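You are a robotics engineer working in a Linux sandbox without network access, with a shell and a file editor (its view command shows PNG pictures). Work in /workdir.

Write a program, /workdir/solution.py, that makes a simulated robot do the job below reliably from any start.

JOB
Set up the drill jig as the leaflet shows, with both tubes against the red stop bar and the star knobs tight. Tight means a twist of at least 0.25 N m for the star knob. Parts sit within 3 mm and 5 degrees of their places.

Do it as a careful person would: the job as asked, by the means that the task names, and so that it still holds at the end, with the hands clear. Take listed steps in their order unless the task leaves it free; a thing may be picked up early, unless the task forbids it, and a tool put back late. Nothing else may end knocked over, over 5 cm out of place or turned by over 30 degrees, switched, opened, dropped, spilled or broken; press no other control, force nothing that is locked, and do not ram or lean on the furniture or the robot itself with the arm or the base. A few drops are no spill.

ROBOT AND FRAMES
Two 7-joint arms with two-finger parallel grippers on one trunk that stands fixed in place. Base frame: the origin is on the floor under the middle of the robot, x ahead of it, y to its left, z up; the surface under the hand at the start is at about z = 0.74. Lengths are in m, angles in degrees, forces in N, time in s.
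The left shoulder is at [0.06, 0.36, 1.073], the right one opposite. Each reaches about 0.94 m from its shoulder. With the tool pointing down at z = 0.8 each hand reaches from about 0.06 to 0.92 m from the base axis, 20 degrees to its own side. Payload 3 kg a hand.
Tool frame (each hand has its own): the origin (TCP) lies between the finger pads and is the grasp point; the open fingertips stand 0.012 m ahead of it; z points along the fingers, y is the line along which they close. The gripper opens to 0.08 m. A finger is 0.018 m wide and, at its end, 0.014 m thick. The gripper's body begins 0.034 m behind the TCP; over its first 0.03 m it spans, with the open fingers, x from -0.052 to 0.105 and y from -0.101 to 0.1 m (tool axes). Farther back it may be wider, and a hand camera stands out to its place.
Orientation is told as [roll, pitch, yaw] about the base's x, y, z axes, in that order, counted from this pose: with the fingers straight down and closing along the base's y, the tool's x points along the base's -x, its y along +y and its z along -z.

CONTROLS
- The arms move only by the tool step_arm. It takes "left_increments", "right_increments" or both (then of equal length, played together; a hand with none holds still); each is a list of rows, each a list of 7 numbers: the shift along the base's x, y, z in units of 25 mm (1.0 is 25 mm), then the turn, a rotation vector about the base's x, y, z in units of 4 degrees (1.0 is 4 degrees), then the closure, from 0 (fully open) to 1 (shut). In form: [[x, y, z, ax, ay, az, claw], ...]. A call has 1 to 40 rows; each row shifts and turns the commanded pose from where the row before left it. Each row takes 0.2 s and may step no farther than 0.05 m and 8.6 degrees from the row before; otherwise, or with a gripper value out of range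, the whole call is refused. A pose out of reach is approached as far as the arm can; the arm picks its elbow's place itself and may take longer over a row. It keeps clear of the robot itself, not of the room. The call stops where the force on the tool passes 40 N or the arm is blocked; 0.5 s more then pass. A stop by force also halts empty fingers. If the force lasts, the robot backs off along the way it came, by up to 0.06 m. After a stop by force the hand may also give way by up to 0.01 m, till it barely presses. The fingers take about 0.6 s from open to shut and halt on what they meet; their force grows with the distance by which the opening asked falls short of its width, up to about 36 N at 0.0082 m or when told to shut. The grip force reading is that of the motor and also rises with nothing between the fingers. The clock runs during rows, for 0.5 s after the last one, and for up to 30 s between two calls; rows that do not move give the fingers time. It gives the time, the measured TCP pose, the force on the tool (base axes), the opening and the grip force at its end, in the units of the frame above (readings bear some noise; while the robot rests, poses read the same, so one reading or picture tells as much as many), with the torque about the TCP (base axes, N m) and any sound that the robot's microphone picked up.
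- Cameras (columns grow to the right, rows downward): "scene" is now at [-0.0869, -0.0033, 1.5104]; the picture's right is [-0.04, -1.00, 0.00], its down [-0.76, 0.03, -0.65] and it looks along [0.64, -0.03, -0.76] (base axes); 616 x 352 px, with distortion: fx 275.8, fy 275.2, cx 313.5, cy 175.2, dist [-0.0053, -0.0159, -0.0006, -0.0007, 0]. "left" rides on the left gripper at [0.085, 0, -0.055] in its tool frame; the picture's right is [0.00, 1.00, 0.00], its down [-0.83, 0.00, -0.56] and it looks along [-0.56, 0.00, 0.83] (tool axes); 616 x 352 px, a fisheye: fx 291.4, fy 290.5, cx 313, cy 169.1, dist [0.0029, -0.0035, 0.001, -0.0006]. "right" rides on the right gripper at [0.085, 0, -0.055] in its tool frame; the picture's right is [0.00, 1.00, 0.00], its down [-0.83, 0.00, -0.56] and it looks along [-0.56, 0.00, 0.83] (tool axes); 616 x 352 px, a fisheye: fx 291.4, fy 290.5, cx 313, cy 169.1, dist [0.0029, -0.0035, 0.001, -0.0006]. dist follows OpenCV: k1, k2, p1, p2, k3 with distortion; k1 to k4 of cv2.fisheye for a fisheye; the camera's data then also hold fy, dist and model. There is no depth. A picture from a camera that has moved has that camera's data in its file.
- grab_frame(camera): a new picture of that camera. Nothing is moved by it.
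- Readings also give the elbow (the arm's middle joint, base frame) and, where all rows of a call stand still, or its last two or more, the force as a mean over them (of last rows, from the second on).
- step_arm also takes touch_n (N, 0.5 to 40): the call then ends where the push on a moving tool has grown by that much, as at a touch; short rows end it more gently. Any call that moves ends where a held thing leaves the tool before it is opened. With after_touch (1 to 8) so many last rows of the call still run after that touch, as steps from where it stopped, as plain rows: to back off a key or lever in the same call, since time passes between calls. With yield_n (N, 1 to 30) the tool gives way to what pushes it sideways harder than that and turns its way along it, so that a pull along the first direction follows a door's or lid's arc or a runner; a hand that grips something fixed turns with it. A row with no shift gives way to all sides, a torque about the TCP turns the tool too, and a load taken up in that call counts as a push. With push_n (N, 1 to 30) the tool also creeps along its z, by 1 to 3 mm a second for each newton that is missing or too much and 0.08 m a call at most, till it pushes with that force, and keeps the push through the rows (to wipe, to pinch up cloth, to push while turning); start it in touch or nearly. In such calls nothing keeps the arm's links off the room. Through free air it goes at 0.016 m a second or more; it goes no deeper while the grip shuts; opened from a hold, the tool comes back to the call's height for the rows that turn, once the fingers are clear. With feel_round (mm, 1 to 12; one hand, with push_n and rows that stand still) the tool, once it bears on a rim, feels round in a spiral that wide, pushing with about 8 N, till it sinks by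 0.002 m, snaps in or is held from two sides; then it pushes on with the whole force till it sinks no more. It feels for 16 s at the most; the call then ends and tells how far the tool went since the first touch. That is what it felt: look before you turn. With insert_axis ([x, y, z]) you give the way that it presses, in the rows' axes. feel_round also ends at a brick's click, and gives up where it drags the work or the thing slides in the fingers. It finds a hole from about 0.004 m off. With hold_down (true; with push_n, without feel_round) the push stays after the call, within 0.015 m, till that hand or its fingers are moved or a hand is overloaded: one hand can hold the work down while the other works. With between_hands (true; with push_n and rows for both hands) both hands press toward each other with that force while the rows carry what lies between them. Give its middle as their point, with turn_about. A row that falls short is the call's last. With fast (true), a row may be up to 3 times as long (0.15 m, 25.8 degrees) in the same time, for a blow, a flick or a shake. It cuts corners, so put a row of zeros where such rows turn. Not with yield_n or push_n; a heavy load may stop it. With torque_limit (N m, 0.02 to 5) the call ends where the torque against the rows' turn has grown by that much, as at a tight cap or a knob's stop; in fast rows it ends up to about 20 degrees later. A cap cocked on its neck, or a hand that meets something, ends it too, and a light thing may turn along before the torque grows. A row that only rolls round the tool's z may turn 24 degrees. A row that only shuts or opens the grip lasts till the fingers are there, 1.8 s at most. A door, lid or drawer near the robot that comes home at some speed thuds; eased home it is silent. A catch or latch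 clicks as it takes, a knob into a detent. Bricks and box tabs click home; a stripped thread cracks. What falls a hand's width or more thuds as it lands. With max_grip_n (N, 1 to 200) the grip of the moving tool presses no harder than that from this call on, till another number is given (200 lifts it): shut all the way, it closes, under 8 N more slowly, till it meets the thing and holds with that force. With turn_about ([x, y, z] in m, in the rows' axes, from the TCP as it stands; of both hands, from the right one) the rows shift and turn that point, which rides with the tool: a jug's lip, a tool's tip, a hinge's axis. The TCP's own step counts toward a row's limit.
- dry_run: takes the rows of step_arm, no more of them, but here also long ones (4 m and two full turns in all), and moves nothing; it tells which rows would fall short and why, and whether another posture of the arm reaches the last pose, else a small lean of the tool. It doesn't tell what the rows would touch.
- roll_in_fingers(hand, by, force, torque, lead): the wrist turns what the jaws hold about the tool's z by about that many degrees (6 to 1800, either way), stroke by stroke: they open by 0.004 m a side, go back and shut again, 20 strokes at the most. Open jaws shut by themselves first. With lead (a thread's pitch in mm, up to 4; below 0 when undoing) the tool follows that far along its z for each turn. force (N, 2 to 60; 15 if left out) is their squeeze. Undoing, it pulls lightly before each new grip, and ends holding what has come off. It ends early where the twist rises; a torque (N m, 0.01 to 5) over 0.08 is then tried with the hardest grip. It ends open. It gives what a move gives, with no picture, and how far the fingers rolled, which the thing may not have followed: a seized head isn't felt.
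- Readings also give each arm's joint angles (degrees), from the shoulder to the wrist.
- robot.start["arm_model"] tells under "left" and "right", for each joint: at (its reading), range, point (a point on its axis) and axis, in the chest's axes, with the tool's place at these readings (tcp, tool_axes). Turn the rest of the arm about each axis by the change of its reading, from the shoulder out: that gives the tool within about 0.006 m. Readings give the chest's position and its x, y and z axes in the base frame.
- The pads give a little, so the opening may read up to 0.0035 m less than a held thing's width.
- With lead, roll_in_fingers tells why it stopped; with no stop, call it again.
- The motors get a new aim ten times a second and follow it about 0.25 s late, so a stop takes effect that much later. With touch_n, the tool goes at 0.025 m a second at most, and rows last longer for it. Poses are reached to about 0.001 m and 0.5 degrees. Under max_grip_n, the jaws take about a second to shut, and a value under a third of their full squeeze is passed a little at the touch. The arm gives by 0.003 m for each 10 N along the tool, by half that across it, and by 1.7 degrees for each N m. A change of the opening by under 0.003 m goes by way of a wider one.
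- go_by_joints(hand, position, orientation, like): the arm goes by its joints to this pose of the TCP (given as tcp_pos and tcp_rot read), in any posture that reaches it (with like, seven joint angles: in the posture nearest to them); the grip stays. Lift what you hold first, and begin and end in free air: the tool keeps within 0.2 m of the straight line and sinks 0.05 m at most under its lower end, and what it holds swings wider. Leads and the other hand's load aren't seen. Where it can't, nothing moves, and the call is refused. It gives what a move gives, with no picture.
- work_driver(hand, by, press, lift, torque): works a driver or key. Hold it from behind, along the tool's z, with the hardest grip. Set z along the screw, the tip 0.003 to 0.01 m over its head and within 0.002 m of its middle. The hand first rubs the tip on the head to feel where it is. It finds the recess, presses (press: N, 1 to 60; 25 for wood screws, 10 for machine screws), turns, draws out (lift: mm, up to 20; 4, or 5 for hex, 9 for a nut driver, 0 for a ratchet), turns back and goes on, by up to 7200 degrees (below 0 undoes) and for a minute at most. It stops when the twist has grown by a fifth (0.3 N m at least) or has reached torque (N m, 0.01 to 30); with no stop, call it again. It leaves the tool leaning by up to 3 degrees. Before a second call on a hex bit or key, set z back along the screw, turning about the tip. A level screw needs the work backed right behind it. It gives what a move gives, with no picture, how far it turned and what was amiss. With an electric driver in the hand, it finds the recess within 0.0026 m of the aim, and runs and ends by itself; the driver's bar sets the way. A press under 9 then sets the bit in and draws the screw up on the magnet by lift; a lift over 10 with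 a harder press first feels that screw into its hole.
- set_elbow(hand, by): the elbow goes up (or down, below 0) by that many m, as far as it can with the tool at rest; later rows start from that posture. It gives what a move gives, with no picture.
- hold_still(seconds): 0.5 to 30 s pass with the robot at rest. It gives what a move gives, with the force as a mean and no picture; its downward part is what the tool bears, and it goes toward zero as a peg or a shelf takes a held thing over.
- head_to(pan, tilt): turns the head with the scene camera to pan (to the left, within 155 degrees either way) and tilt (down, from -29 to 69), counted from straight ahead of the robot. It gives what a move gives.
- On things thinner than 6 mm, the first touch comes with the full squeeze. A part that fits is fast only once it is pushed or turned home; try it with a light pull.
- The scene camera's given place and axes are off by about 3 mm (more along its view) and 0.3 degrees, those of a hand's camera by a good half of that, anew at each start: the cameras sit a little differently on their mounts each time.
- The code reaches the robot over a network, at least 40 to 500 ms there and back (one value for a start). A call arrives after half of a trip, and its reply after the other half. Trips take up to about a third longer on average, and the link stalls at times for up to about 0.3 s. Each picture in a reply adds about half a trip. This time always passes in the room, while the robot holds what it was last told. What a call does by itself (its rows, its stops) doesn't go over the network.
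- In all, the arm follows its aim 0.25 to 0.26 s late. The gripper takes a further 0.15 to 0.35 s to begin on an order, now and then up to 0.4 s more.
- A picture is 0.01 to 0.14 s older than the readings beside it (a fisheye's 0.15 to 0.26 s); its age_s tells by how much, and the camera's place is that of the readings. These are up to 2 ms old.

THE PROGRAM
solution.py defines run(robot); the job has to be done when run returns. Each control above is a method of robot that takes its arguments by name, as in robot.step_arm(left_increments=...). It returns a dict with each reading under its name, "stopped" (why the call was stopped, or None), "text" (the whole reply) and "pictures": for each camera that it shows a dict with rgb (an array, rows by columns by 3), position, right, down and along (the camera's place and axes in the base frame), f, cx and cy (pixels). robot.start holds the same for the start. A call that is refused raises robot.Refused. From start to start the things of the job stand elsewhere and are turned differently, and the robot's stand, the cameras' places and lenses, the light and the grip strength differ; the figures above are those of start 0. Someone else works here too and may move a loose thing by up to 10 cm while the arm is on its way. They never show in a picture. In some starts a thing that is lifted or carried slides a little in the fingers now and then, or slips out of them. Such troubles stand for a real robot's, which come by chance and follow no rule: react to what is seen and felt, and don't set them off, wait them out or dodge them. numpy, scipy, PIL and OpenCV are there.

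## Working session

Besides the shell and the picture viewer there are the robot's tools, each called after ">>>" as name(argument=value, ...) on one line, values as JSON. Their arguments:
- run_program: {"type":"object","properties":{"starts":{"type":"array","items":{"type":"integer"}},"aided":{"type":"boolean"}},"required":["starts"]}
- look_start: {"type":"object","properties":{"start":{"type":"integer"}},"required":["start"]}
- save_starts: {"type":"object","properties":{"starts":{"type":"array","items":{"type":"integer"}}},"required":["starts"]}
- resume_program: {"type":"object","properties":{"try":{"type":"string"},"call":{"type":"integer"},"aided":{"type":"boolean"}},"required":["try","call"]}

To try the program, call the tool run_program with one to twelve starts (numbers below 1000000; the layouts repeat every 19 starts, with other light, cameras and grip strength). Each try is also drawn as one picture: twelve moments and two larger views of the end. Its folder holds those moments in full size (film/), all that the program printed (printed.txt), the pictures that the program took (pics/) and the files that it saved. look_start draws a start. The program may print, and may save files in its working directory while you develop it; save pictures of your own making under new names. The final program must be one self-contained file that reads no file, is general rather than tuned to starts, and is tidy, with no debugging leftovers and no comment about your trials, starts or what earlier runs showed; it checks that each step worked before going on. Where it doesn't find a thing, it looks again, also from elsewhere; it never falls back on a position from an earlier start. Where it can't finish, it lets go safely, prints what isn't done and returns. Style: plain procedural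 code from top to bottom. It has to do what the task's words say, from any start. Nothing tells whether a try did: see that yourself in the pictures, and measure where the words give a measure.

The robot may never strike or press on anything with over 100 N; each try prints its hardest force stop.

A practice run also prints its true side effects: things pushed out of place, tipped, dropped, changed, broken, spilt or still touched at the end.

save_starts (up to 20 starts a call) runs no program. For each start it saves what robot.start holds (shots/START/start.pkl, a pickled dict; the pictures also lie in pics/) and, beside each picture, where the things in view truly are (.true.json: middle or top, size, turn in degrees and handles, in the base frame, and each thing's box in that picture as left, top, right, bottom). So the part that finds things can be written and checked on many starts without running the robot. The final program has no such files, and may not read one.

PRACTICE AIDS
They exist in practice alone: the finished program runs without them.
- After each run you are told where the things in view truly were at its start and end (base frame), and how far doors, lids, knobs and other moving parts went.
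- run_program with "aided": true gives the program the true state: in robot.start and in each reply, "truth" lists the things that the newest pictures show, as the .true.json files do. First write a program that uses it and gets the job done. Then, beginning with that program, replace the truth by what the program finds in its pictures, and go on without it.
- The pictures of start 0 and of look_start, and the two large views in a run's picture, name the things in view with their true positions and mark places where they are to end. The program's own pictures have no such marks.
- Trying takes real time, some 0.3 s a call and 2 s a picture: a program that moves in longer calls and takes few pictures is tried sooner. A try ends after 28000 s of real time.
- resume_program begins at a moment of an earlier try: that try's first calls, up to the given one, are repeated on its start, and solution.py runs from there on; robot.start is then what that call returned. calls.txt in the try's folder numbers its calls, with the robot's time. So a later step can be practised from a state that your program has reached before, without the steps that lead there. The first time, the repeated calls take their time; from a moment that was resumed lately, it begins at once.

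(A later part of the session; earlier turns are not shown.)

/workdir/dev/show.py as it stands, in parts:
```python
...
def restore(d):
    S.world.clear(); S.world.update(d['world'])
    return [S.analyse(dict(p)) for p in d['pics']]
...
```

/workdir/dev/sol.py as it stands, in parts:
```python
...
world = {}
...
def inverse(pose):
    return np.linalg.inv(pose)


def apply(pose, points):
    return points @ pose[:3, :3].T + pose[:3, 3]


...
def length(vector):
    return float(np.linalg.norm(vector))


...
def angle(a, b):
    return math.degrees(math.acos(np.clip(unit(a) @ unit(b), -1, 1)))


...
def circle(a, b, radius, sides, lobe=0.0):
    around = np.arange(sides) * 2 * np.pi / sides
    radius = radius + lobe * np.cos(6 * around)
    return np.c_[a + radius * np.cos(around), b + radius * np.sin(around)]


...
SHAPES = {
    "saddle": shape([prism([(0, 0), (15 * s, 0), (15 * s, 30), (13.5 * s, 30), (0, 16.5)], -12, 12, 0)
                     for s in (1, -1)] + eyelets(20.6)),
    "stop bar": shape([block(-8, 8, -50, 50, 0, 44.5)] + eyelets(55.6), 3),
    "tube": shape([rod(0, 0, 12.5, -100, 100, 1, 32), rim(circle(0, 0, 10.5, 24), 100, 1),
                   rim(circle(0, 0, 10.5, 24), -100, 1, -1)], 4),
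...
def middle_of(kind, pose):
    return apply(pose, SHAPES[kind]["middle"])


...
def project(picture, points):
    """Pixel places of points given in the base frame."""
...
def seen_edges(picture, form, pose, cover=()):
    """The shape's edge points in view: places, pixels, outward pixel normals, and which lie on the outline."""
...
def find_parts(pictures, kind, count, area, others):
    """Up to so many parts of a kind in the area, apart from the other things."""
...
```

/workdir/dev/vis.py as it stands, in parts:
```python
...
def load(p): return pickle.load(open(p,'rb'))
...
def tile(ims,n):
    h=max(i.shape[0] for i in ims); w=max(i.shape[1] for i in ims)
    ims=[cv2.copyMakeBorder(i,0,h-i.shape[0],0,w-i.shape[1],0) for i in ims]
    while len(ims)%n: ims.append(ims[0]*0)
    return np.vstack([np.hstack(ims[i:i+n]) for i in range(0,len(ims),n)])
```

```bash
cd /workdir && cat src/50_plan.py src/60_handle.py
```

```text
# ---------------------------------------------------------------------------- choosing a grasp

# Ways to grip a part, best first: the axis along which the fingers close, the part's width there,
# and where on the part the middle of the pads may go (x, y, z).
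BUSH_GRIPS = (("x", 18.4, [(0, y, z) for y in (0, -4, 4) for z in (21.3, 18, 24.5, 14)]),
              ("x", 11.6, [(0, y, -0.5) for y in (0, -4, 4)] + [(0, 0, 2)]), ("z", 23, [(0, y, 11.5) for y in (0, -4, 4)]))
GRIPS = {"saddle": (("x", 24, [(0, 0, 13), (0, 0, 16)]),
                    ("y", 30, [(0, 0, 21.5), (0, 0, 26), (4, 0, 22), (-4, 0, 22)]),
                    ("y", 54.7, [(x, 0, 4) for x in (0, -3, 3)])),
         "stop bar": (("x", 16, [(0, y, 37.5) for y in (0, -10, 10, -25, 25)] + [(0, 0, 43), (0, 0, 18)]),
                      ("z", 44.5, [(x, y, 22.25) for y in (0, -20, 20) for x in (-5, 5)])),
         "tube": (("x", 25, [(0, y, z) for z in (0, 3) for y in (0, -20, 20, -40, 40)]),),
         "strap": (("x", 26, [(0, y, z) for z in (10.5, 13.5) for y in (0, -12, 12, -24, 24)] + [(0, 0, 3.5)]),
                   ("z", 12, [(x, 0, 10) for x in (0, -4, 4)])),
         "black bush": BUSH_GRIPS, "brass bush": BUSH_GRIPS,
         "star knob": (("x", 35, [(0, 0, 31), (0, 0, 35), (0, 0, 27)]),
                       ("x", 14, [(0, y, z) for z in (10, 5) for y in (0, -3, 3)]))}
CLOSING = {"x": np.eye(4), "y": turn("z", 90), "z": turn("y", 90) @ turn("x", 90)}
TILTS = sorted({*range(0, 360, 15), 5, 10, 22, 338, 350, 355})
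PART_POINTS = {kind: skin(SHAPES[kind]["solids"], 5) for kind in COUNTS}
RELEASE_GAP = 0.0035


def grasps(kind, every):
    """Tool poses in the part's frame, each with a name, the width held and a cost: the plain one, or every one."""
    found = []
    for rank, (axis, width, places) in enumerate(GRIPS[kind]):
        for place, tilt in itertools.product(places, TILTS):
            pose = shift(*np.multiply(place, MM)) @ CLOSING[axis] @ turn("x", tilt) @ shift(z=PAD_CENTRE)
            cost = rank + 0.3 * (place != places[0]) + math.dist(place, places[0]) / 20 + 0.7 * bool(tilt)
            found.append(((rank, place, tilt), pose @ turn("z", 90) @ DOWN, width * MM, cost))
    return found if every else found[:1]


def alike(kind, pose):
    """The poses that the part cannot be told from; of round parts, some that suit a grasp."""
    if kind == "tube":
        level = pose @ turn("y", math.degrees(math.atan2(pose[2, 0], pose[2, 2])))
        level = level if level[2, 2] > 0.5 else pose
        return [level @ turn("z", yaw) @ turn("y", roll) for yaw in (0, 180) for roll in (0, -15, 15, -30, 30)]
    if kind in ROUND and abs(pose[2, 2]) < 0.9:
        level = pose @ turn("z", math.degrees(math.atan2(-pose[2, 0], pose[2, 1])))
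        return [level @ turn("z", yaw + roll) for yaw in (0, 180) for roll in (0, -15, 15)]
    return [pose @ turn("z", yaw) for yaw in range(0, 360, 15 if kind in ROUND else 180)]


def has_room(kind, pose, maps):
    return room_under(apply(pose, PART_POINTS[kind]), maps[1]).min() > -3 * MM


def askew(kind, pose, maps):
    """The poses into which a long part is swung when the fingers close on it at a slant."""
    poses = []
    for sign in (1, -1) if kind in ("saddle", "stop bar", "strap") else ():
        for degrees in range(10, 51, 10):
            if not has_room(kind, turned(kind, pose, sign * degrees), maps):
                break
            poses += alike(kind, turned(kind, pose, sign * degrees))
    return poses


def approach_width(tool, width, maps, maps_without):
    """The opening with which to come down on a part that stands in the first maps, and the clearance."""
    best = (-1, width)
    shut = min(8, clearance(tool, width, maps_without))
    for wider in np.minimum(0.08, width + np.array([20, 14, 9, 30, 42, 56]) * MM):
        if best[0] < shut:
            best = max(best, (min(shut, clearance(tool, wider, maps)), wider), key=lambda item: item[0])
    return best[::-1]


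def holds(poses, choices, maps_without, maps=None):
    """For each hand and grasp, the cheapest way to hold a part at one of the poses.

    With maps that hold the part too, it is to be picked up there; otherwise it is to be let go there.
    """
    options = []
    for pose, (name, grasp, width, cost) in itertools.product(poses, choices):
        tool = pose @ grasp
        if tool[2, 2] > -0.25 or abs(tool[2, 1]) > 0.6:
            continue
        if maps is None:
            wider, clear = width + 2 * RELEASE_GAP, clearance(tool, width + 2 * RELEASE_GAP, maps_without)
        else:
            wider, clear = approach_width(tool, width, maps, maps_without)
        if clear >= 2:
            cost += 4 * ramp(clear, 8, 0) ** 2 + angle(tool[:3, 2], (0, 0, -1)) / 40 + 20 * ramp(wider - width, 0.02, 1)
            options.append({"name": name, "tool": tool, "part": pose, "grasp": grasp, "width": width,
                            "opening": wider, "cost": cost})
    best = {}
    for hand in HANDS if options else ():
        tools = np.array([option["tool"] for option in options])
        rough = np.round(np.c_[tools[:, :3, 3] / 0.02, tools[:, :3, :2].reshape(-1, 6) / 0.05])
        _, first, which = np.unique(rough, axis=0, return_index=True, return_inverse=True)
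        angles, strain = postures(hand, tools[first])
        strain += [trouble(hand, tool) for tool in tools[first]]
        for option, i in zip(options, which.ravel()):
            cost = option["cost"] + strain[i]
            if cost < best.get((hand, *option["name"]), {"cost": 30})["cost"]:
                best[(hand, *option["name"])] = dict(option, hand=hand, angles=angles[i], cost=cost)
    return best


def trouble(hand, tool):
    """The cost of reaching across to the other arm's side, and of having failed at such a pose before."""
    cost = 25 * ramp(-SIDE[hand] * tool[1, 3], 0.1, 0.4) ** 2
    for who, pose in world["failures"]:
        if who == hand and length(pose[:3, 3] - tool[:3, 3]) < 0.03:
            cost += 1 + 3 * (length(turn_between(pose, tool)) < 25)
    return cost


def pair_up(picks, puts, extra=0.0):
    """The cheapest way to pick and put with one hand and one grasp, as (cost, pick, put)."""
    pairs = [(picks[key]["cost"] + puts[key]["cost"] + extra, picks[key], puts[key]) for key in picks if key in puts]
    return min(pairs, key=lambda pair: pair[0], default=(np.inf, None, None))


def free_spots(kind, maps):
    """A place on the bare bench for each hand, in easy reach and far from other things."""
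    room = cv2.distanceTransform((maps[0] < world["table"] + MM).astype(np.uint8), cv2.DIST_L2, 5) * CELL
    places = places_of(np.dstack(np.indices(room.shape)))
    room = np.minimum(room, np.minimum(places - bench_area()[0], bench_area()[1] - places).min(-1))
    spots = []
    for hand in HANDS:
        far = np.linalg.norm(places - (0.52, 0.2 * SIDE[hand]), axis=-1)
        merit = np.minimum(room, SHAPES[kind]["radius"] + 0.06) - 0.2 * far - (room < SHAPES[kind]["radius"] + 0.01)
        spots.append(shift(*places[np.unravel_index(merit.argmax(), merit.shape)], world["table"]))
    return spots


def resting_holds(kind, choices, maps):
    """The ways to set a part down at a free spot: for each, which way up it lies and the holds there."""
    return [(lie, holds(alike(kind, spot @ turn("z", yaw) @ rest)[::3 if kind in ROUND else 1], choices, maps))
            for spot in free_spots(kind, maps) for lie, (rest, repeat, _) in enumerate(LIES[kind])
            for yaw in range(0, repeat, 60)]


def with_slack(stop, most):
    """More holds for setting a part down: those in which it is let go at a slant, to drop flat."""
    more = {}
    for slack in sorted(range(-most, most + 1, 15), key=abs, reverse=True):
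        for (*name, tilt), hold in stop.items():
            more[(*name, (tilt + slack) % 360)] = dict(hold, cost=hold["cost"] + abs(slack) / 10)
    return more


def ways_to_move(thing, goal, every, detours):
    """Moves for a loose part, as (cost, thing, pick, put, whether that is its goal).

    On a detour the part is set down at a free spot, perhaps another way up, to be gripped afresh.
    """
    kind, maps = thing["kind"], height_maps(without(thing))
    choices = grasps(kind, every)
    picks = holds(alike(kind, thing["pose"]), choices, maps, world["maps"])
    puts = holds(alike(kind, goal), choices, maps)
    if kind == "star knob":
        puts = {key: put for key, put in puts.items() if key[1] == key[-1] == 0}
    found = [] if thing.get("leaning") else [pair_up(picks, puts) + (True,)]
    if detours:
        slanting = holds(askew(kind, thing["pose"], maps), choices, maps, world["maps"])
        stops = resting_holds(kind, choices, maps)
        drops = [with_slack(stop, LIES[kind][lie][2]) for lie, stop in stops]
        onward = [pair_up(stop, puts)[0] for _, stop in stops]
        for _ in range(2):
            onward = [min([direct] + [pair_up(stop, drop, 4 + rest)[0] for drop, rest in zip(drops, onward)])
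                      for (_, stop), direct in zip(stops, onward)]
        for drop, rest in zip(drops, onward):
            found += [pair_up(picks, drop, 6 + rest) + (False,), pair_up(slanting, drop, 8 + rest) + (False,)]
    return [(cost, thing, pick, put, last) for cost, pick, put, last in found if np.isfinite(cost)]


def ways_to_grip(thing, others):
    """Every hold with which the part can be lifted from among the other things."""
    kind, maps = thing["kind"], height_maps(others)
    poses = alike(kind, thing["pose"]) + askew(kind, thing["pose"], maps)
    return holds(poses, grasps(kind, True), maps, height_maps(others + [thing]))


def ways_aside(thing, extra=0.0):
    """Moves that take a loose part to a free spot."""
    picks = ways_to_grip(thing, without(thing))
    stops = resting_holds(thing["kind"], grasps(thing["kind"], True), world["maps"]) if picks else ()
    pairs = [pair_up(picks, stop, extra + 2 * lie) for lie, stop in stops]
    return [(cost, thing, pick, put, False) for cost, pick, put in pairs if pick]


def cheapest(moves):
    return min(moves, key=lambda move: move[0], default=None)


def plan(kind, goal):
    """The next move toward getting a part of this kind to the goal, or None."""
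    world["maps"] = height_maps(world["things"])
    found = []
    for every, detours, good in ((False, False, 3), (True, False, 10), (True, True, np.inf)):
        for thing in parts("loose", kind):
            if not any(move[0] < min(good, 1.5 + 2 * every) for move in found):
                found += ways_to_move(thing, goal, every, detours)
        if any(move[0] < good for move in found):
            return cheapest(found)
    for thing, other in itertools.product(parts("loose", kind), parts("loose")):
        gap = length(other["pose"][:2, 3] - thing["pose"][:2, 3]) - SHAPES[other["kind"]]["radius"]
        if other["kind"] != kind and gap < 0.11 and not other.get("moved"):
            found += ways_aside(other, 200 * gap)
    return cheapest(found)


# ---------------------------------------------------------------------------- picking up and carrying

LOOK_FROM = {"tube": 0.24, "strap": 0.17, "stop bar": 0.17}


def travel(hand, pose, like, load=np.zeros((0, 3))):
    """Takes the hand and its load to the pose: low, and round the things on the way rather than over them."""
    make_way(hand)
    here, along = tool_pose(hand), np.linspace(0, 1, 25)
    points = np.vstack([load, hand_points(opening(hand))])
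    yaw = 2 * math.degrees(math.atan2(*Rotation.from_matrix(pose[:3, :3] @ here[:3, :3].T).as_quat(True)[2:]))
    lean = np.radians(turn_between(here, turn("z", -yaw) @ pose))
    ways = []
    for swing, bow in itertools.product((yaw, yaw - math.copysign(360, yaw)), grid(160, 80)):
        way = np.array([placed_at(turn("z", s * swing) @ spin(s * lean) @ here,
                                  (1 - s) * here[:3, 3] + s * pose[:3, 3] + 4 * s * (1 - s) * bow) for s in along])
        swept = np.array([apply(step, points) for step in way])
        under = swept[..., 2] - room_under(swept.reshape(-1, 3), world["maps"][-1]).reshape(len(way), -1)
        needed = way[:, 2, 3] + (np.maximum(under + 0.012, world["table"] + 0.045) - swept[..., 2]).max(1)
        needed = np.maximum.reduce([needed, np.r_[needed[0], needed[:-1]], np.r_[needed[1:], needed[-1]]])
        needed = needed.clip(min(here[2, 3], pose[2, 3]))
        way[:, 2, 3] = np.minimum(np.maximum.accumulate(needed), np.maximum.accumulate(needed[::-1])[::-1])
        over_things = (under[1:, :len(load)] > world["table"] + MM).any(1)
        cost = np.linalg.norm(np.diff(way[:, :3, 3], axis=0), axis=1) @ (1 + 4 * over_things) + 3 * way[:, 2, 3].max()
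        if abs(swing) < 330 and way[:, 2, 3].max() < world["table"] + 0.22:
            ways.append((cost + abs(swing) / 2000, swing, way))
    refusals = []
    for _, swing, way in sorted(ways, key=lambda item: item[0]):
        if refusals.count(swing) < 4:
            if in_reach(hand, *way, pose):
                if glide(hand, *way, pose, rest=3):
                    return True
                if world["reading"]["stopped"]:
                    return False
                break
            refusals.append(swing)
    return go_to(hand, pose, like)


def lower(hand, pose, force):
    """Goes straight to a pose until the force is felt; tells whether it got there without."""
    return glide(hand, pose, stride=4 * MM, touch_n=force)


def let_go(hand, width):
    """Opens the fingers and lifts them along their own faces, so that they don't drag the part."""
    set_opening(hand, width)
    here = tool_pose(hand)
    up = unit(np.array([0, 0, 1]) - here[2, 1] * here[:3, 1])
    glide(hand, shift(*0.06 * up) @ here)


def note_failure(hold):
    world["failures"].append((hold["hand"], hold["tool"]))


def reach_down(hold):
    """Brings the empty fingers down into a hold; tells whether they got there without meeting anything."""
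    hand, above = hold["hand"], shift(z=0.05) @ hold["tool"]
    set_opening(hand, hold["opening"])
    if travel(hand, above, hold["angles"]):
        settle(hand, above)
        if lower(hand, hold["tool"], 5):
            settle(hand, hold["tool"])
            return True
        let_go(hand, hold["opening"])
    note_failure(hold)
    return False


def holding(hold):
    """Whether the fingers are as far apart as the part is wide."""
    return -3.5 * MM < opening(hold["hand"]) - hold["width"] < 2.5 * MM


def grip(hold):
    """Shuts the fingers, a few times over if the part has yet to swing round between them."""
    hand = hold["hand"]
    for _ in range(4):
        world["claw"][hand] = 1.0
        start = 1 - opening(hand) / 0.08
        play(hand, [row(hand)[:6] + [float(claw)] for claw in np.arange(max(start, 0), 1 - hold["width"] / 0.08, 0.08)]
             + [row(hand)] * 2)
        if opening(hand) < hold["width"] + 2.5 * MM:
            break
        set_opening(hand, min(opening(hand) + 6 * MM, hold["opening"]))
    return holding(hold)


def gripping(hand):
    """Whether there is anything at all between the shut fingers."""
    return world["claw"][hand] == 1 and opening(hand) > 3 * MM


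def pick_up(thing, pick):
    """Looks at the part from close by and grips it. Returns its pose in the tool frame, or None."""
    hand, kind = pick["hand"], thing["kind"]
    misses = misses_at(kind, thing["pose"])
    attitude = turn("z", 50 * misses) @ pick["tool"]
    pictures = look_at(hand, middle_of(kind, thing["pose"]), LOOK_FROM.get(kind, 0.15), attitude)
    if not pictures:
        note_failure(pick)
        return None
    pose, score = refit(pictures, thing)
    if score > CLOSE_SCORE[kind] * max(1 - 0.15 * misses, 0.7):
        change, thing["pose"] = pose @ inverse(thing["pose"]), pose
        pick.update(tool=change @ pick["tool"], part=change @ pick["part"])
        if not reach_down(pick):
            return None
        miss = apply(inverse(tool_pose(hand)), pick["tool"][:3, 3])
        if grip(pick):
            return shift(miss[0], 0, miss[2]) @ inverse(pick["grasp"])
        let_go(hand, pick["opening"])
        note_failure(pick)
    world["misses"].append((kind, middle_of(kind, thing["pose"])))
    return None


def carry(kind, held, put, pose):
    """Takes the held part to a tool pose over the place where it is to go; tells whether it got there."""
    if travel(put["hand"], pose, put["angles"], apply(held, PART_POINTS[kind])):
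        return True
    if gripping(put["hand"]):
        note_failure(put)
    return False


def spare_places(kind, pick):
    """Where a part can be got rid of as it is held: at free spots, or else where it came from."""
    choice = [(pick["name"], pick["grasp"], pick["width"], 0)]
    puts = [dict(put, cost=put["cost"] + 2 * lie) for lie, stop in resting_holds(kind, choice, world["maps"])
            for put in stop.values() if put["hand"] == pick["hand"]]
    return sorted(puts, key=lambda put: put["cost"])[:1] + [pick]


def set_down(kind, held, puts):
    """Stands the held part on the bench at the first of the places that can be reached, and returns that."""
    for put in puts:
        if carry(kind, held, put, shift(z=0.025) @ put["tool"]) or not gripping(put["hand"]):
            break
    if gripping(put["hand"]):
        here = tool_pose(put["hand"])
        lower(put["hand"], placed_at(here, (*here[:2, 3], put["tool"][2, 3] - 0.008)), 4)
    return put


# ---------------------------------------------------------------------------- putting in place

# How far a part sinks from where it meets its pins, stud or hole.
ENTRY = {"saddle": 0.011, "stop bar": 0.011, "tube": 0.009, "strap": 0.0273, "black bush": 0.0115,
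         "brass bush": 0.0115, "star knob": 0.0113}
THREAD_PITCH = 1.25


def come_down(hand, tool, height, depth, force):
    """Lines the tool up at a height over the pose and lowers it till it touches; returns how high it then is."""
    above = shift(z=height) @ tool
    glide(hand, above, stride=0.01, rest=2)
    settle(hand, above)
    lower(hand, shift(z=-depth) @ tool, force)
    return tool_pose(hand)[2, 3] - tool[2, 3]


def press_home(put, tool, entry):
    """Lowers the held part into its seat, where the tool has that pose; tells whether it got there."""
    hand = put["hand"]
    for feel in ({}, {"feel_round": 4}):
        if come_down(hand, tool, entry + 3 * MM, 3 * MM, 6) > 1.5 * MM and holding(put):
            play(hand, [row(hand)] * 8, push_n=15, insert_axis=[0, 0, -1], **feel)
        if not holding(put) or tool_pose(hand)[2, 3] - tool[2, 3] < 3 * MM:
            return holding(put)
    return False


def tighten(hand):
    """Turns the knob between the fingers down its stud; tells whether it ended tight."""
    for _ in range(6):
        reply = order("roll_in_fingers", hand=hand, by=1800, lead=THREAD_PITCH, torque=0.45, force=20)
        world["claw"][hand] = 1 - opening(hand) / 0.08
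        if reply["stopped"]:
            twist = re.search(r"at about ([\d.]+) N m", reply["stopped"])
            return float(twist[1]) > 0.3 if twist else "rose to the torque" in reply["stopped"]
    return False


def put_in_place(kind, held, put):
    """Takes the held part to its seat; tells whether it was felt to go home."""
    hand, tool = put["hand"], put["part"] @ inverse(held)
    if not (carry(kind, held, put, shift(z=ENTRY[kind] + 0.02) @ tool) and holding(put)):
        return False
    if kind == "star knob":
        come_down(hand, tool, ENTRY[kind] + 4 * MM, -3 * MM, 4)
        return holding(put) and tighten(hand)
    if kind == "tube":
        toward = world["plate"][:3, 1] * MM
        if come_down(hand, shift(*-5 * toward) @ tool, 0.012, 3 * MM, 3) > 6 * MM:
            return False
        play(hand, [row(hand, toward)] * 12, touch_n=5)
        return holding(put)
    return press_home(put, tool, ENTRY[kind])


def move_part(thing, pick, put, to_goal):
    """Moves a loose part as planned; tells whether it was then seen where it was put."""
    hand, kind = pick["hand"], thing["kind"]
    held = pick_up(thing, pick)
    if held is None:
        return False
    world["maps"] = height_maps(without(thing))
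    home = to_goal and put_in_place(kind, held, put)
    if not home and gripping(hand):
        put = set_down(kind, held, [put] * (not to_goal) + spare_places(kind, pick))
    lost = not home and not gripping(hand)
    thing.update(pose=tool_pose(hand) @ held if lost else put["part"], leaning=False, moved=True)
    let_go(hand, min(0.08, max(opening(hand), pick["width"]) + 2 * RELEASE_GAP))
    world["maps"] = height_maps(world["things"])
    if lost:
        return False
    set_opening(hand, 0.08)
    pose, score = refit([take_picture(hand)], thing)
    if score < (SEATED_SCORE if home else CLOSE_SCORE)[kind] or home and not in_seat(kind, pose, put["part"]):
        return False
    thing["pose"] = put["part"] if home else pose
    return True


# ---------------------------------------------------------------------------- finishing a seated part

def best_hold(poses, choices, maps_without, maps=None):
    return min(holds(poses, choices, maps_without, maps).values(), key=lambda hold: hold["cost"], default=None)


def push_to_bar(tube):
    """Pushes a tube's free end with the shut fingertips; tells whether the stop bar was felt to hold it."""
    start, stroke = 0.127, 0.024
    choices = [((roll, yaw), turn("y", roll) @ shift(0, -start, 0.004) @ turn("z", yaw) @ DOWN, 0, abs(roll) / 30)
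               for roll in (0, -15, 15, -30, 30) for yaw in (90, -90)]
    hold = best_hold([tube["pose"]], choices, world["maps"])
    if hold is None or not reach_down(dict(hold, opening=0)):
        return False
    hand, toward = hold["hand"], tube["pose"][:3, 1]
    touched = play(hand, [row(hand, toward * 0.8 * MM)] * round(stroke / (0.8 * MM)), touch_n=7)
    end = apply(inverse(tube["pose"]), tool_pose(hand)[:3, 3])[1] + FINGER_HALF_WIDTH
    glide(hand, hold["tool"], shift(z=0.06) @ hold["tool"], stride=0.02)
    return bool(touched) and abs(end + SHAPES["tube"]["corners"][:, 1].max()) < 3.5 * MM


def try_tightness(knob):
    """Takes hold of a knob on its stud afresh and turns it; tells whether it is tight."""
    hold = best_hold(alike("star knob", knob["pose"]), grasps("star knob", False), height_maps(without(knob)), world["maps"])
    if hold is None or not reach_down(hold):
        return False
    tight = grip(hold) and tighten(hold["hand"])
    let_go(hold["hand"], hold["opening"])
    return tight


def square_strap(strap):
    """Looks at a strap and, while it lies askew on the tubes, grips it in the middle to turn it back."""
    for _ in range(3):
        hold = best_hold(alike("strap", strap["pose"]), grasps("strap", True)[:len(TILTS)],
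                         height_maps(without(strap)), world["maps"])
        pictures = look_at(hold["hand"], middle_of("strap", strap["pose"]), LOOK_FROM["strap"], hold["tool"]) if hold else []
        if not pictures or length(turn_between(strap["pose"], refit(pictures, strap)[0])) < 1.5:
            return
        if reach_down(hold):
            grip(hold)
            let_go(hold["hand"], hold["opening"])
```

```bash
cd /workdir && cat src/70_job.py dev/trace.py dev/show.py dev/gather.py dev/mkdrop.sh dev/drop.py dev/resume.py dev/odd.sh dev/build.sh dev/ed.py
```

```text
# ---------------------------------------------------------------------------- the job

# The leaflet's steps: the part, and its seat on the plate (x, y, z in mm, and its turn).
STEPS = ([("saddle", x, y, 0, 90) for x in (34, -34) for y in (80, -80)] + [("stop bar", 0, 108.5, 0, 90)]
         + [("tube", x, 1, 34.2, 0) for x in (34, -34)] + [("strap", 0, y, 42.7, 90) for y in (42, -42)]
         + [(kind, x, y, 47.2, 0) for kind, y in (("black bush", 42), ("brass bush", -42)) for x in (34, -34)]
         + [("star knob", 0, y, 58.7, 0) for y in (42, -42)])


def seat_of(step):
    _, x, y, z, yaw = step
    return world["plate"] @ shift(x * MM, y * MM, z * MM) @ turn("z", yaw)


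def get_ready(robot):
    """Finds the plate, calibrates the hands' cameras on it and finds the parts; tells whether that worked."""
    cameras = HANDS + ("scene",)
    world.update(robot=robot, reading=robot.start, arms=robot.start["arm_model"],
                 chest=np.array(robot.start["chest position"]), claw={hand: 0.0 for hand in HANDS},
                 bias={camera: np.eye(4) for camera in cameras}, mount={camera: np.eye(4) for camera in cameras},
                 wood={}, table=0.74, plate=shift(1, 0, 0.756), things=[], failures=[], misses=[])
    world["maps"] = height_maps([])
    for hand in HANDS:
        park(hand)
    if not find_plate():
        return False
    world["maps"] = height_maps(world["things"])
    if not calibrate_hands():
        return False
    take_stock()
    return True


def fetch_out_early():
    """Moves to a free spot each part that the jig would hem in by the time that it is needed."""
    for thing in parts("loose"):
        kind = thing["kind"]
        last = max(number for number, step in enumerate(STEPS) if step[0] == kind)
        jig = parts("fixed") + [{"kind": step[0], "pose": seat_of(step)} for step in STEPS[:last]]
        if any(thing is other for other in world["things"]) and not ways_to_grip(thing, jig):
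            move = cheapest(ways_aside(thing))
            if move and not move_part(*move[1:]):
                find_again(thing, seat_of(STEPS[last]))


def secure(thing, seat):
    """Finishes a part that sits in its seat; tells whether it is then done."""
    thing["pose"] = seat
    world["maps"] = height_maps(world["things"])
    if thing["kind"] == "tube":
        return push_to_bar(thing)
    return thing["kind"] != "star knob" or try_tightness(thing)


def seated(kind, seat):
    return next((thing for thing in parts("loose", kind) if in_seat(kind, thing["pose"], seat)), None)


def do_step(step):
    """Gets a part into its seat, looking and planning afresh after each mishap; tells whether it is there."""
    kind, seat = step[0], seat_of(step)
    mishaps = 0
    for _ in range(30):
        thing = seated(kind, seat)
        if thing and secure(thing, seat):
            thing["state"] = "fitted"
            return True
        if not thing:
            for strap in parts("fitted", "strap"):
                if length(strap["pose"][:2, 3] - seat[:2, 3]) < 0.05:
                    square_strap(strap)
            move = plan(kind, seat)
            if move and move_part(*move[1:]):
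                continue
            thing = move[1] if move else None
        mishaps += 1 if thing else 5
        if mishaps > 14:
            break
        if thing:
            find_again(thing, seat)
        if not thing or mishaps % 5 == 0 and not seated(kind, seat):
            take_stock()
    return False


def run(robot):
    if not get_ready(robot):
        print("Nothing is done: the jig's plate was not found.")
        return
    fetch_out_early()
    left_to_do = list(STEPS)
    while left_to_do and do_step(left_to_do[0]):
        left_to_do.pop(0)
    for hand in HANDS:
        park(hand)
    for kind, x, y, _, _ in left_to_do:
        print(f"Not done: the {kind} at ({x}, {y}) mm on the plate.")


# ======================================================================== development trace
import pickle, time, warnings, traceback
warnings.simplefilter('ignore')
_T = {"calls": 0, "pics": 0, "depth": 0, "n": 0, "truth": {}}
def _f(v):
    if isinstance(v, np.ndarray) and v.shape == (4, 4):
        return "P" + str(np.round(v[:3, 3] * 1000, 1).tolist()) + str(np.round(Rotation.from_matrix(v[:3, :3]).as_euler("xyz", degrees=True)).astype(int).tolist())
    if isinstance(v, np.ndarray): return str(np.round(v, 4).tolist()) if v.size < 10 else "arr"
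    if isinstance(v, (float, np.floating)): return "%.3g" % v
        if "rgb" in v: return "pic"
        if "kind" in v: return v["kind"] + ":" + v.get("state", "") + _f(v["pose"])
        if "hand" in v: return "{%s c%.1f w%.0f/%.0f %s}" % (v["hand"], v["cost"], v["width"] * 1000, v["opening"] * 1000, _f(v["tool"] @ DOWN))
        return "dict"
    if isinstance(v, (list, tuple)): return "(" + ", ".join(_f(x) for x in v[:6]) + ")"
    return str(v)
def _say(*a):
    with open("log.txt", "a") as f:
        print(" " * _T["depth"] + "[%d %.0fs]" % (_T["calls"], world.get("reading", {}).get("t", 0)), *a, file=f)
def _rel(hand):
    t = inverse(world["plate"]) @ tool_pose(hand) @ DOWN; r = world["reading"]
    return hand[0].upper() + _f(t) + " F" + str(r[hand + "_wrist_force"]) + " op%.1f g%.0f" % (r[hand + "_opening"] * 1000, r[hand + "_finger_force"])
_order = order
def order(control, **a):
    _T["calls"] += 1
    try:
        r = _order(control, **a)
    except world["robot"].Refused as e:
        _say("REFUSED", control, str(e)[:200]); raise
    hand = a.get("hand") or ("left" if "left_increments" in a else "right")
    extra = {k: v for k, v in a.items() if not k.endswith("increments") and k != "insert_axis"}
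    if control == "grab_frame":
        _T["pics"] += 1
        _T["truths"] = (_T.get("truths", []) + [r.get("truth") or []])[-3:]
    elif control == "dry_run":
        if "every row is in reach" not in r: _say("dry_run:", str(r)[:120].replace("\n", " "))
    elif r.get("stopped") or (control == "step_arm" and extra) or control == "roll_in_fingers":
        more = {k: v for k, v in r.items() if not k.startswith(("left", "right", "chest", "head", "pictures", "text", "truth", "stopped", "stops so")) and k != "t"}
        _say(control, extra if control == "step_arm" else "", _rel(hand), "STOP " + r["stopped"].replace("the force on the tool changed by as much as was asked", "touch").split("; the commanded")[0][:150] if r.get("stopped") else "", more or "")
    elif any("sound" in k or "heard" in k for k in r):
        _say("SOUND", {k: v for k, v in r.items() if "sound" in k or "heard" in k})
    return r
def _trace(name, show_args=True, quiet=False):
    inner = globals()[name]
    def outer(*a, **k):
        t = time.process_time()
        if not quiet: _say(name, _f(a) if show_args else "")
        _T["depth"] += 1
        try: r = inner(*a, **k)
        finally: _T["depth"] -= 1
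        _say(name, _f(a) if quiet and show_args else "", "->", _f(r), "cpu%.0f" % (time.process_time() - t) if time.process_time() - t > 3 else "")
        return r
    globals()[name] = outer
for _n in "find_again take_stock do_step move_part fetch_out_early".split():
    if _n in globals(): _trace(_n, _n in ("do_step", "find_again"))
for _n in "find_plate calibrate feel_plate plan pick_up carry put_in_place set_down push_to_bar try_tightness hunt rake".split():
    if _n in globals(): _trace(_n, False, True)
_glide = glide
def glide(hand, *poses, **k):
    ok = _glide(hand, *poses, **k)
    if not ok and not world["reading"].get("stopped"):
        here = tool_pose(hand)
        _say("GLIDE MISS", hand, np.round((poses[-1][:3, 3] - here[:3, 3]) * 1000, 1), np.round(turn_between(here, poses[-1]), 1), _f(here @ DOWN), joints(hand), world["reading"]["text"][:200].split("\nt:")[0].replace("\n", " | "))
    return ok
def _slim(p): return {k: p[k] for k in ("rgb", "f", "fy", "cx", "cy", "dist", "model", "camera", "given", "pose", "free")}
def _state(): return {k: v for k, v in world.items() if k not in ("robot", "reading", "maps")}
def _keep(name, **data):
    _T["n"] += 1
    pickle.dump(dict(data, world=_state(), truth=list({str(t["centre"]): t for ts in _T.get("truths", []) for t in ts}.values())), open("%s_%03d.pkl" % (name, _T["calls"]), "wb"))
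_refit = refit
def refit(pictures, thing):
    pose, score = _refit(pictures, thing)
    _say("refit", thing["kind"], len(pictures), "moved", np.round((pose[:3, 3] - thing["pose"][:3, 3]) * 1000, 1), np.round(turn_between(thing["pose"], pose), 1), "score %.2f" % score, _f(pose))
    _keep("refit", pics=[_slim(p) for p in pictures], thing=thing, pose=pose, score=score)
    return pose, score
_find_parts = find_parts
def find_parts(pictures, kind, count, area, others):
    found = _find_parts(pictures, kind, count, area, others)
    if len(pictures) < 6:
        _keep("find", pics=[_slim(p) for p in pictures], kind=kind, area=area, found=found)
        _say("find_parts", _f(found), ["%.2f" % t["score"] for t in found])
        near = [t for ts in _T.get("truths", []) for t in ts if kind.split()[-1] in t["name"].split()[-1] and not any(length(middle_of(o["kind"], o["pose"]) - t["centre"]) < 0.008 for o in others)]
        if near: _say("TRUE", near[-1]["centre"], "tilt", near[-1]["tilt"], "yaw", near[-1]["yaw"], "err", [round(length(middle_of(kind, t["pose"]) - near[-1]["centre"]) * 1000, 1) for t in found])
    elif kind == next(iter(missing_parts()), None) and _T.get("kept") != _T["calls"]:
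        _T["kept"] = _T["calls"]; _keep("survey", pics=[_slim(p) for p in pictures])
    return found
_carry = carry
def carry(kind, held, put, pose):
    def look():
        if "truth" not in world["reading"] or not gripping(put["hand"]): return
        picture = take_picture(put["hand"]); tool = tool_pose(put["hand"]); tr = _truth(kind, tool[:3, 3])
        if tr: _say("TRUE in hand", kind, np.round((apply(inverse(tool), np.array(tr["centre"])) - middle_of(kind, held)) * 1000, 1), "tilt", tr["tilt"], "yaw", tr["yaw"], "op%.1f" % (opening(put["hand"]) * 1000))
        _keep("hand", pics=[_slim(picture)], kind=kind, held=held, tool=tool, opening=opening(put["hand"]))
    look(); r = _carry(kind, held, put, pose); look()
    return r
def _truth(kind, near):
    things = [t for t in world["reading"].get("truth") or [] if kind.split()[-1] in t["name"].split()[-1]]
    return min(things, key=lambda t: length(np.array(t["centre"]) - near)) if things else None
_stock = take_stock
def take_stock(*a):
    _stock(*a)
    for th in parts("loose"): _say("   ", _f(th))
    _say("missing", missing_parts())
_step = do_step
def do_step(step):
    pickle.dump(_state(), open("world_%02d_call%d.pkl" % (STEPS.index(step), _T["calls"]), "wb"))
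    return _step(step)
_run = run
def run(robot):
    try: _run(robot)
    except Exception: _say(traceback.format_exc()); raise
    _say("END")
"""show.py out.png file.pkl ... : draws the fitted pose on saved pictures"""
import sys, pickle, numpy as np, cv2
from vis import tile
import sol as S
def restore(d):
    S.world.clear(); S.world.update(d['world'])
    return [S.analyse(dict(p)) for p in d['pics']]
def draw(p, items, scale=1.5):
    im = cv2.resize(np.ascontiguousarray(p['rgb'][:, :, ::-1]), None, fx=scale, fy=scale, interpolation=cv2.INTER_CUBIC)
    for kind, pose, col in items:
        _, px, _, _ = S.seen_edges(p, S.SHAPES[kind], pose)
        for u, v in px:
            cv2.circle(im, (int((u + .5) * scale), int((v + .5) * scale)), 1, col, -1)
    return im
if __name__ == '__main__':
    ims = []
    for f in sys.argv[2:]:
        d = pickle.load(open(f, 'rb'))
        for p in restore(d):
            items = [(d['thing']['kind'], d['pose'], (0, 255, 0))] if 'thing' in d else [(t['kind'], t['pose'], (0, 255, 0)) for t in d.get('found', [])]
            im = draw(p, items); cv2.putText(im, f.split('/')[-1] + ' %.2f' % d.get('score', 0), (5, 18), 0, 0.6, (0, 255, 255), 2); ims.append(im)
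    cv2.imwrite(sys.argv[1], tile(ims, 2))


# ======================================================================== gathers drop scenes
def run(robot):
    get_ready(robot)
    rng = np.random.default_rng(int(abs(world["mount"]["left"][0, 3]) * 1e9))
    k = GATHER[round(world["plate"][0, 3] * 20) * 10 + round(world["plate"][1, 3] * 20)]
    for step in STEPS[:k]:
        if not do_step(step): break
    for step in STEPS[k:k + 8]:
        kind = step[0]
        world["maps"] = height_maps(world["things"])
        moves = [m for th in parts("loose", kind) for m in ways_to_move(th, seat_of(step), True, False)]
        if not moves: continue
        _, thing, pick, put, _ = cheapest(moves)
        held = pick_up(thing, pick); hand = pick["hand"]
        world["things"] = without(thing); world["maps"] = height_maps(world["things"])
        if held is None: continue
        xy = rng.uniform((-0.105, -0.16), (0.105, 0.16))
        tool = placed_at(turn("z", rng.uniform(-40, 40)) @ put["tool"] @ turn("y", rng.uniform(-15, 15)) @ turn("x", rng.uniform(-10, 10)), apply(world["plate"], np.r_[xy, 0.0]))
        pts = apply(tool, np.vstack([apply(held, PART_POINTS[kind]), hand_points(0.08)]))
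        tool = shift(z=0.018 - room_under(pts, world["maps"][-1]).min()) @ tool
        if not travel(hand, tool, None, apply(held, PART_POINTS[kind])): _say("no travel")
        where = tool_pose(hand) @ held
        set_opening(hand, 0.08); glide(hand, shift(z=0.05) @ tool_pose(hand))
        place = middle_of(kind, where); hand = "left" if place[1] > 0 else "right"
        place = np.r_[place[:2], world["table"] + 0.02]
        pictures = [p for yaw in (45, -45, 0) for p in look_at(hand, place, 0.26, turn("z", yaw) @ turn("y", 15 if yaw else 35) @ DOWN)]
        _keep("drop", pics=[_slim(p) for p in pictures], kind=kind, place=place)
    _say("END")
#!/bin/bash
# mkdrop.sh p seed from kinds -> /tmp/drop.py
(echo; echo "DROP_P, DROP_SEED, DROP_FROM, DROP_KINDS = $1, $2, $3, ${4:-None}"; cat /workdir/dev/drop.py) > /tmp/drop.py


# ======================================================================== practice drops
_D = {"armed": False, "rng": None, "done": set(), "p": DROP_P}
_carry2, _glide2 = carry, glide
def carry(kind, held, put, pose):
    if _D["rng"] is None: _D["rng"] = np.random.default_rng(int(abs(world["mount"]["left"][0, 3]) * 1e9) + DROP_SEED)
    n = len(parts("fitted"))
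    _D["armed"] = n not in _D["done"] and _D["rng"].random() < _D["p"] and (DROP_KINDS is None or kind in DROP_KINDS)
    _D["done"].add(n)
    try: return _carry2(kind, held, put, pose)
    finally: _D["armed"] = False
def glide(hand, *poses, **k):
    if not (_D["armed"] and len(poses) > 10): return _glide2(hand, *poses, **k)
    _D["armed"] = False; rng = _D["rng"]
    i = int(rng.integers(DROP_FROM, len(poses) - 2))
    last = poses[i] @ turn("y", rng.uniform(-25, 25)) @ turn("x", rng.uniform(-12, 12))
    if not _glide2(hand, *poses[:i], shift(z=0.012) @ last): return False
    set_opening(hand, 0.08); _glide2(hand, shift(z=0.03) @ tool_pose(hand)); world["claw"][hand] = 1.0; play(hand, [row(hand)] * 2)
    _say("DROPPED at row", i, _rel(hand))
    world["reading"] = dict(world["reading"], stopped="practice drop")
    return False
"""resume.py world_NN_callC.pkl [steps] [extra.py ...]: builds a solution.py that goes on from that state"""
import sys, base64, re, subprocess, zlib
f = sys.argv[1]; n = int(re.search(r'world_(\d+)_', f)[1]); call = int(re.search(r'call(\d+)', f)[1]); count = int(sys.argv[2]) if len(sys.argv) > 2 else 99
blob = base64.b64encode(zlib.compress(open(f, 'rb').read())).decode()
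open('/tmp/resume_block.py', 'w').write(f'''

import base64, zlib
def get_ready(robot):
    world.update(pickle.loads(zlib.decompress(base64.b64decode("{blob}"))), robot=robot, reading=robot.start)
    world["maps"] = height_maps(world["things"]); _T["calls"] = {call}
    return True
def fetch_out_early(): pass
_ALL = list(STEPS)
def run(robot):
    get_ready(robot)
    try:
        for step in _ALL[{n}:{n + count}]:
            if not do_step(step): print("Not done", step); break
    except Exception: _say(traceback.format_exc()); raise
    for hand in HANDS: park(hand)
    _say("END")
''')
subprocess.run(['/workdir/dev/build.sh', 'dev/trace.py', *sys.argv[3:], '/tmp/resume_block.py'])
print('resume at call', call)
#!/bin/bash
# odd.sh run-folder... : the unusual lines of the logs
for d in "$@"; do echo "== $d"; grep -n "passed its limit\|blocked\|left the tool\|REFUSED\|pick_up  -> None\|plan  -> None\|SOUND\|take_stock $\|missing {'\|Traceback\|hunt\|DROPPED\|TRUE \[\|find_parts\|GLIDE\|END" $d/log.txt | cut -c1-${W:-170} | head -${N:-40}; done
#!/bin/bash
# usage: build.sh [extra files...]
cd /workdir; cat src/*.py > dev/sol.py; cat src/*.py "$@" > solution.py; python3 -c "import ast;ast.parse(open('solution.py').read())"
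def sub(path, old, new):
    path = '/workdir/src/' + path if not path.startswith('/') else path
    s = open(path).read()
    assert s.count(old) == 1, (path, old, s.count(old))
    open(path, 'w').write(s.replace(old, new))
```

```bash
cd /workdir && dev/build.sh dev/trace.py && cd dev && cat > t23.py <<'EOF'
import sys, glob, pickle, time, numpy as np
import sol as S
from show import restore
def truth_of(d):
    kind=d['kind']; others=d['world']['things']
    near=[t for t in d['truth'] if kind.split()[-1] in t['name'].split()[-1] and not any(S.length(S.middle_of(o['kind'],o['pose'])-t['centre'])<0.008 for o in others)]
    place = d['place'] if 'place' in d else np.r_[(d['area'][0]+d['area'][1])/2,0.76]
    return min(near,key=lambda t:S.length(np.array(t['centre'][:2])-place[:2])) if near else None, place
FILES=sorted(glob.glob('../runs/021_*/drop_*.pkl'))+['../runs/020_start32/find_169.pkl','../runs/020_start52/find_264.pkl','../runs/020_start34/find_730.pkl']
if __name__=='__main__':
  for i,f in enumerate(FILES):
    if i%2!=int(sys.argv[1]): continue
    d=pickle.load(open(f,'rb')); pics=restore(d); tr,place=truth_of(d); kind=d['kind']
    others=[t for t in S.world['things']]
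    t0=time.time()
    found=S.find_parts(pics,kind,1,(place[:2]-0.2,place[:2]+0.2),others) if pics else []
    loc=S.apply(S.inverse(S.world['plate']),np.array(tr['centre']))*1000 if tr else None
    print(i,f[12:],kind,len(pics),'true',None if tr is None else (np.round(loc).tolist(),tr['tilt']),'found',[(round(t['score'],2),round(S.length(S.middle_of(kind,t['pose'])-tr['centre'])*1000,1) if tr else None, round(S.angle(t['pose'][:3,2],(0,0,1)))) for t in found],'%.0fs'%(time.time()-t0),flush=True)
EOF
export OMP_NUM_THREADS=1; (python3 t23.py 0 > /tmp/a0.txt & python3 t23.py 1 > /tmp/a1.txt; wait); cat /tmp/a0.txt /tmp/a1.txt | sort -n
```

```text
0 start21/drop_127.pkl saddle 3 true ([-50.0, 466.0, -1.0], 0) found [(np.float64(0.81), 0.7, 0)] 1s
1 start21/drop_156.pkl saddle 3 true ([36.0, -62.0, 12.0], 90) found [] 2s
2 start21/drop_187.pkl saddle 3 true ([-135.0, 146.0, -4.0], 90) found [(np.float64(0.71), 1.0, 90)] 2s
3 start21/drop_219.pkl saddle 3 true ([-30.0, 188.0, -4.0], 90) found [(np.float64(0.7), 113.8, 90)] 2s
4 start21/drop_254.pkl stop bar 3 true ([-4.0, 216.0, 6.0], 0) found [(np.float64(0.95), 0.9, 0)] 2s
5 start21/drop_284.pkl tube 3 true ([203.0, -36.0, -4.0], 16) found [(np.float64(0.66), 2.3, 0)] 1s
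6 start21/drop_315.pkl tube 3 true ([81.0, -301.0, 14.0], 2) found [(np.float64(0.86), 1.8, 0)] 1s
7 start21/drop_345.pkl strap 3 true ([17.0, 122.0, 13.0], 90) found [(np.float64(0.9), 0.7, 90)] 3s
8 start27/drop_336.pkl strap 3 true ([59.0, -114.0, 13.0], 90) found [(np.float64(0.92), 1.9, 90)] 3s
9 start27/drop_370.pkl black bush 3 true ([-38.0, 186.0, -7.0], 90) found [(np.float64(0.75), 1.6, 90)] 1s
10 start27/drop_398.pkl black bush 3 true ([-55.0, -166.0, -5.0], 0) found [(np.float64(0.92), 1.5, 0)] 1s
11 start27/drop_427.pkl brass bush 3 true ([-96.0, 69.0, -5.0], 0) found [(np.float64(0.81), 1.7, 0)] 0s
12 start27/drop_457.pkl brass bush 3 true ([-16.0, -50.0, 9.0], 90) found [(np.float64(0.64), 144.3, 0)] 1s
13 start27/drop_487.pkl star knob 3 true ([141.0, -14.0, 2.0], 180) found [(np.float64(0.59), 2.0, 180)] 2s
14 start27/drop_520.pkl star knob 3 true ([-1.0, 63.0, 25.0], 165) found [] 1s
15 start31/drop_434.pkl black bush 3 true ([-12.0, 12.0, 9.0], 90) found [] 1s
16 start31/drop_470.pkl black bush 3 true ([-4.0, 93.0, 11.0], 180) found [(np.float64(0.54), 1.0, 180)] 1s
17 start31/drop_500.pkl brass bush 3 true ([-123.0, -140.0, -7.0], 90) found [(np.float64(0.62), 0.3, 90)] 0s
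18 start31/drop_529.pkl star knob 3 true ([-114.0, -108.0, -2.0], 68) found [] 1s
19 start31/drop_558.pkl star knob 3 true ([-50.0, -155.0, 2.0], 0) found [(np.float64(0.8), 1.6, 0)] 2s
20 start34/drop_233.pkl stop bar 3 true ([7.0, 211.0, -8.0], 90) found [(np.float64(0.89), 2.0, 90)] 2s
21 start34/drop_260.pkl tube 3 true ([89.0, 14.0, 11.0], 9) found [(np.float64(0.96), 2.4, 9)] 1s
22 start34/drop_295.pkl tube 3 true ([-18.0, -147.0, 16.0], 34) found [(np.float64(0.88), 1.5, 3)] 1s
23 start34/drop_326.pkl strap 3 true ([-83.0, -58.0, 4.0], 14) found [(np.float64(0.52), 11.0, 0)] 3s
24 start34/drop_355.pkl strap 3 true ([-110.0, 56.0, 7.0], 92) found [] 3s
25 start34/drop_383.pkl black bush 3 true ([1.0, 12.0, 9.0], 90) found [] 1s
26 start34/drop_412.pkl black bush 3 true ([-56.0, 158.0, -7.0], 90) found [(np.float64(0.64), 1.6, 90)] 1s
27 start34/drop_441.pkl brass bush 3 true ([-121.0, 33.0, -7.0], 90) found [(np.float64(0.43), 4.7, 180)] 0s
28 start35/drop_475.pkl black bush 3 true ([78.0, -188.0, -5.0], 180) found [(np.float64(0.85), 3.3, 0)] 1s
29 start35/drop_502.pkl brass bush 3 true ([-6.0, -114.0, 11.0], 0) found [(np.float64(0.9), 1.4, 0)] 0s
30 start35/drop_530.pkl brass bush 3 true ([-129.0, 104.0, -7.0], 90) found [(np.float64(0.49), 0.7, 90)] 0s
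31 start35/drop_560.pkl star knob 3 true ([-140.0, 329.0, -2.0], 68) found [] 2s
32 start35/drop_590.pkl star knob 3 true ([162.0, 41.0, 2.0], 180) found [(np.float64(0.54), 1.7, 180)] 2s
33 start44/drop_123.pkl saddle 3 true ([-66.0, -114.0, 15.0], 0) found [] 2s
34 start44/drop_157.pkl saddle 3 true ([-117.0, 41.0, -1.0], 0) found [(np.float64(0.79), 1.1, 0)] 2s
35 start44/drop_187.pkl saddle 3 true ([-66.0, -114.0, 15.0], 0) found [(np.float64(0.72), 166.4, 0)] 2s
36 start44/drop_216.pkl stop bar 3 true ([-14.0, -173.0, 9.0], 68) found [] 2s
37 start44/drop_251.pkl tube 3 true ([-52.0, 52.0, 12.0], 34) found [(np.float64(1.0), 1.8, 0)] 1s
38 start44/drop_281.pkl tube 3 true ([81.0, -301.0, 14.0], 1) found [(np.float64(0.79), 1.6, 0)] 1s
39 start44/drop_316.pkl strap 3 true ([102.0, -119.0, 4.0], 166) found [(np.float64(0.69), 12.8, 0)] 2s
40 start32/find_169.pkl saddle 3 true ([38.0, 113.0, 12.0], 90) found [] 2s
41 start52/find_264.pkl stop bar 3 true ([71.0, 174.0, 3.0], 87) found [(np.float64(0.76), 11.4, 90)] 2s
42 start34/find_730.pkl star knob 3 true ([-128.0, 17.0, -2.0], 67) found [] 1s
```

```bash
cd /workdir/dev && cat > t24.py <<'EOF'
import sys, pickle, numpy as np, cv2
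import sol as S
from show import restore
from t23 import FILES, truth_of
from vis import tile
def crop(p, c, half=45, scale=2.6, items=()):
    u,v=S.project(p,np.array(c))
    M=np.array([[scale,0,-(u-half)*scale],[0,scale,-(v-half)*scale]],float)
    n=int(2*half*scale)
    im=cv2.warpAffine(np.ascontiguousarray(p['rgb'][:,:,::-1]),M,(n,n),flags=cv2.INTER_CUBIC)
    for kind,pose,col in items:
        _,px,_,_=S.seen_edges(p,S.SHAPES[kind],pose)
        for a,b in px: cv2.circle(im,(int((a-u+half)*scale),int((b-v+half)*scale)),1,col,-1)
    return im
if __name__=='__main__':
    ims=[]
    for i in map(int,sys.argv[2:]):
        d=pickle.load(open(FILES[i],'rb')); pics=restore(d); tr,place=truth_of(d)
        for p in pics:
            im=crop(p,tr['centre'],45 if S.SHAPES[d['kind']]['radius']<0.04 else 75, 2.6 if S.SHAPES[d['kind']]['radius']<0.04 else 1.56); cv2.putText(im,'%d %s'%(i,d['kind']),(3,14),0,0.45,(0,255,255),1); ims.append(im)
    cv2.imwrite(sys.argv[1],tile(ims,6))
EOF
python3 t24.py ../my/h1.png 1 3 12 14 15 18 25 27 28 31 33 40
```

```text
(no output)
```

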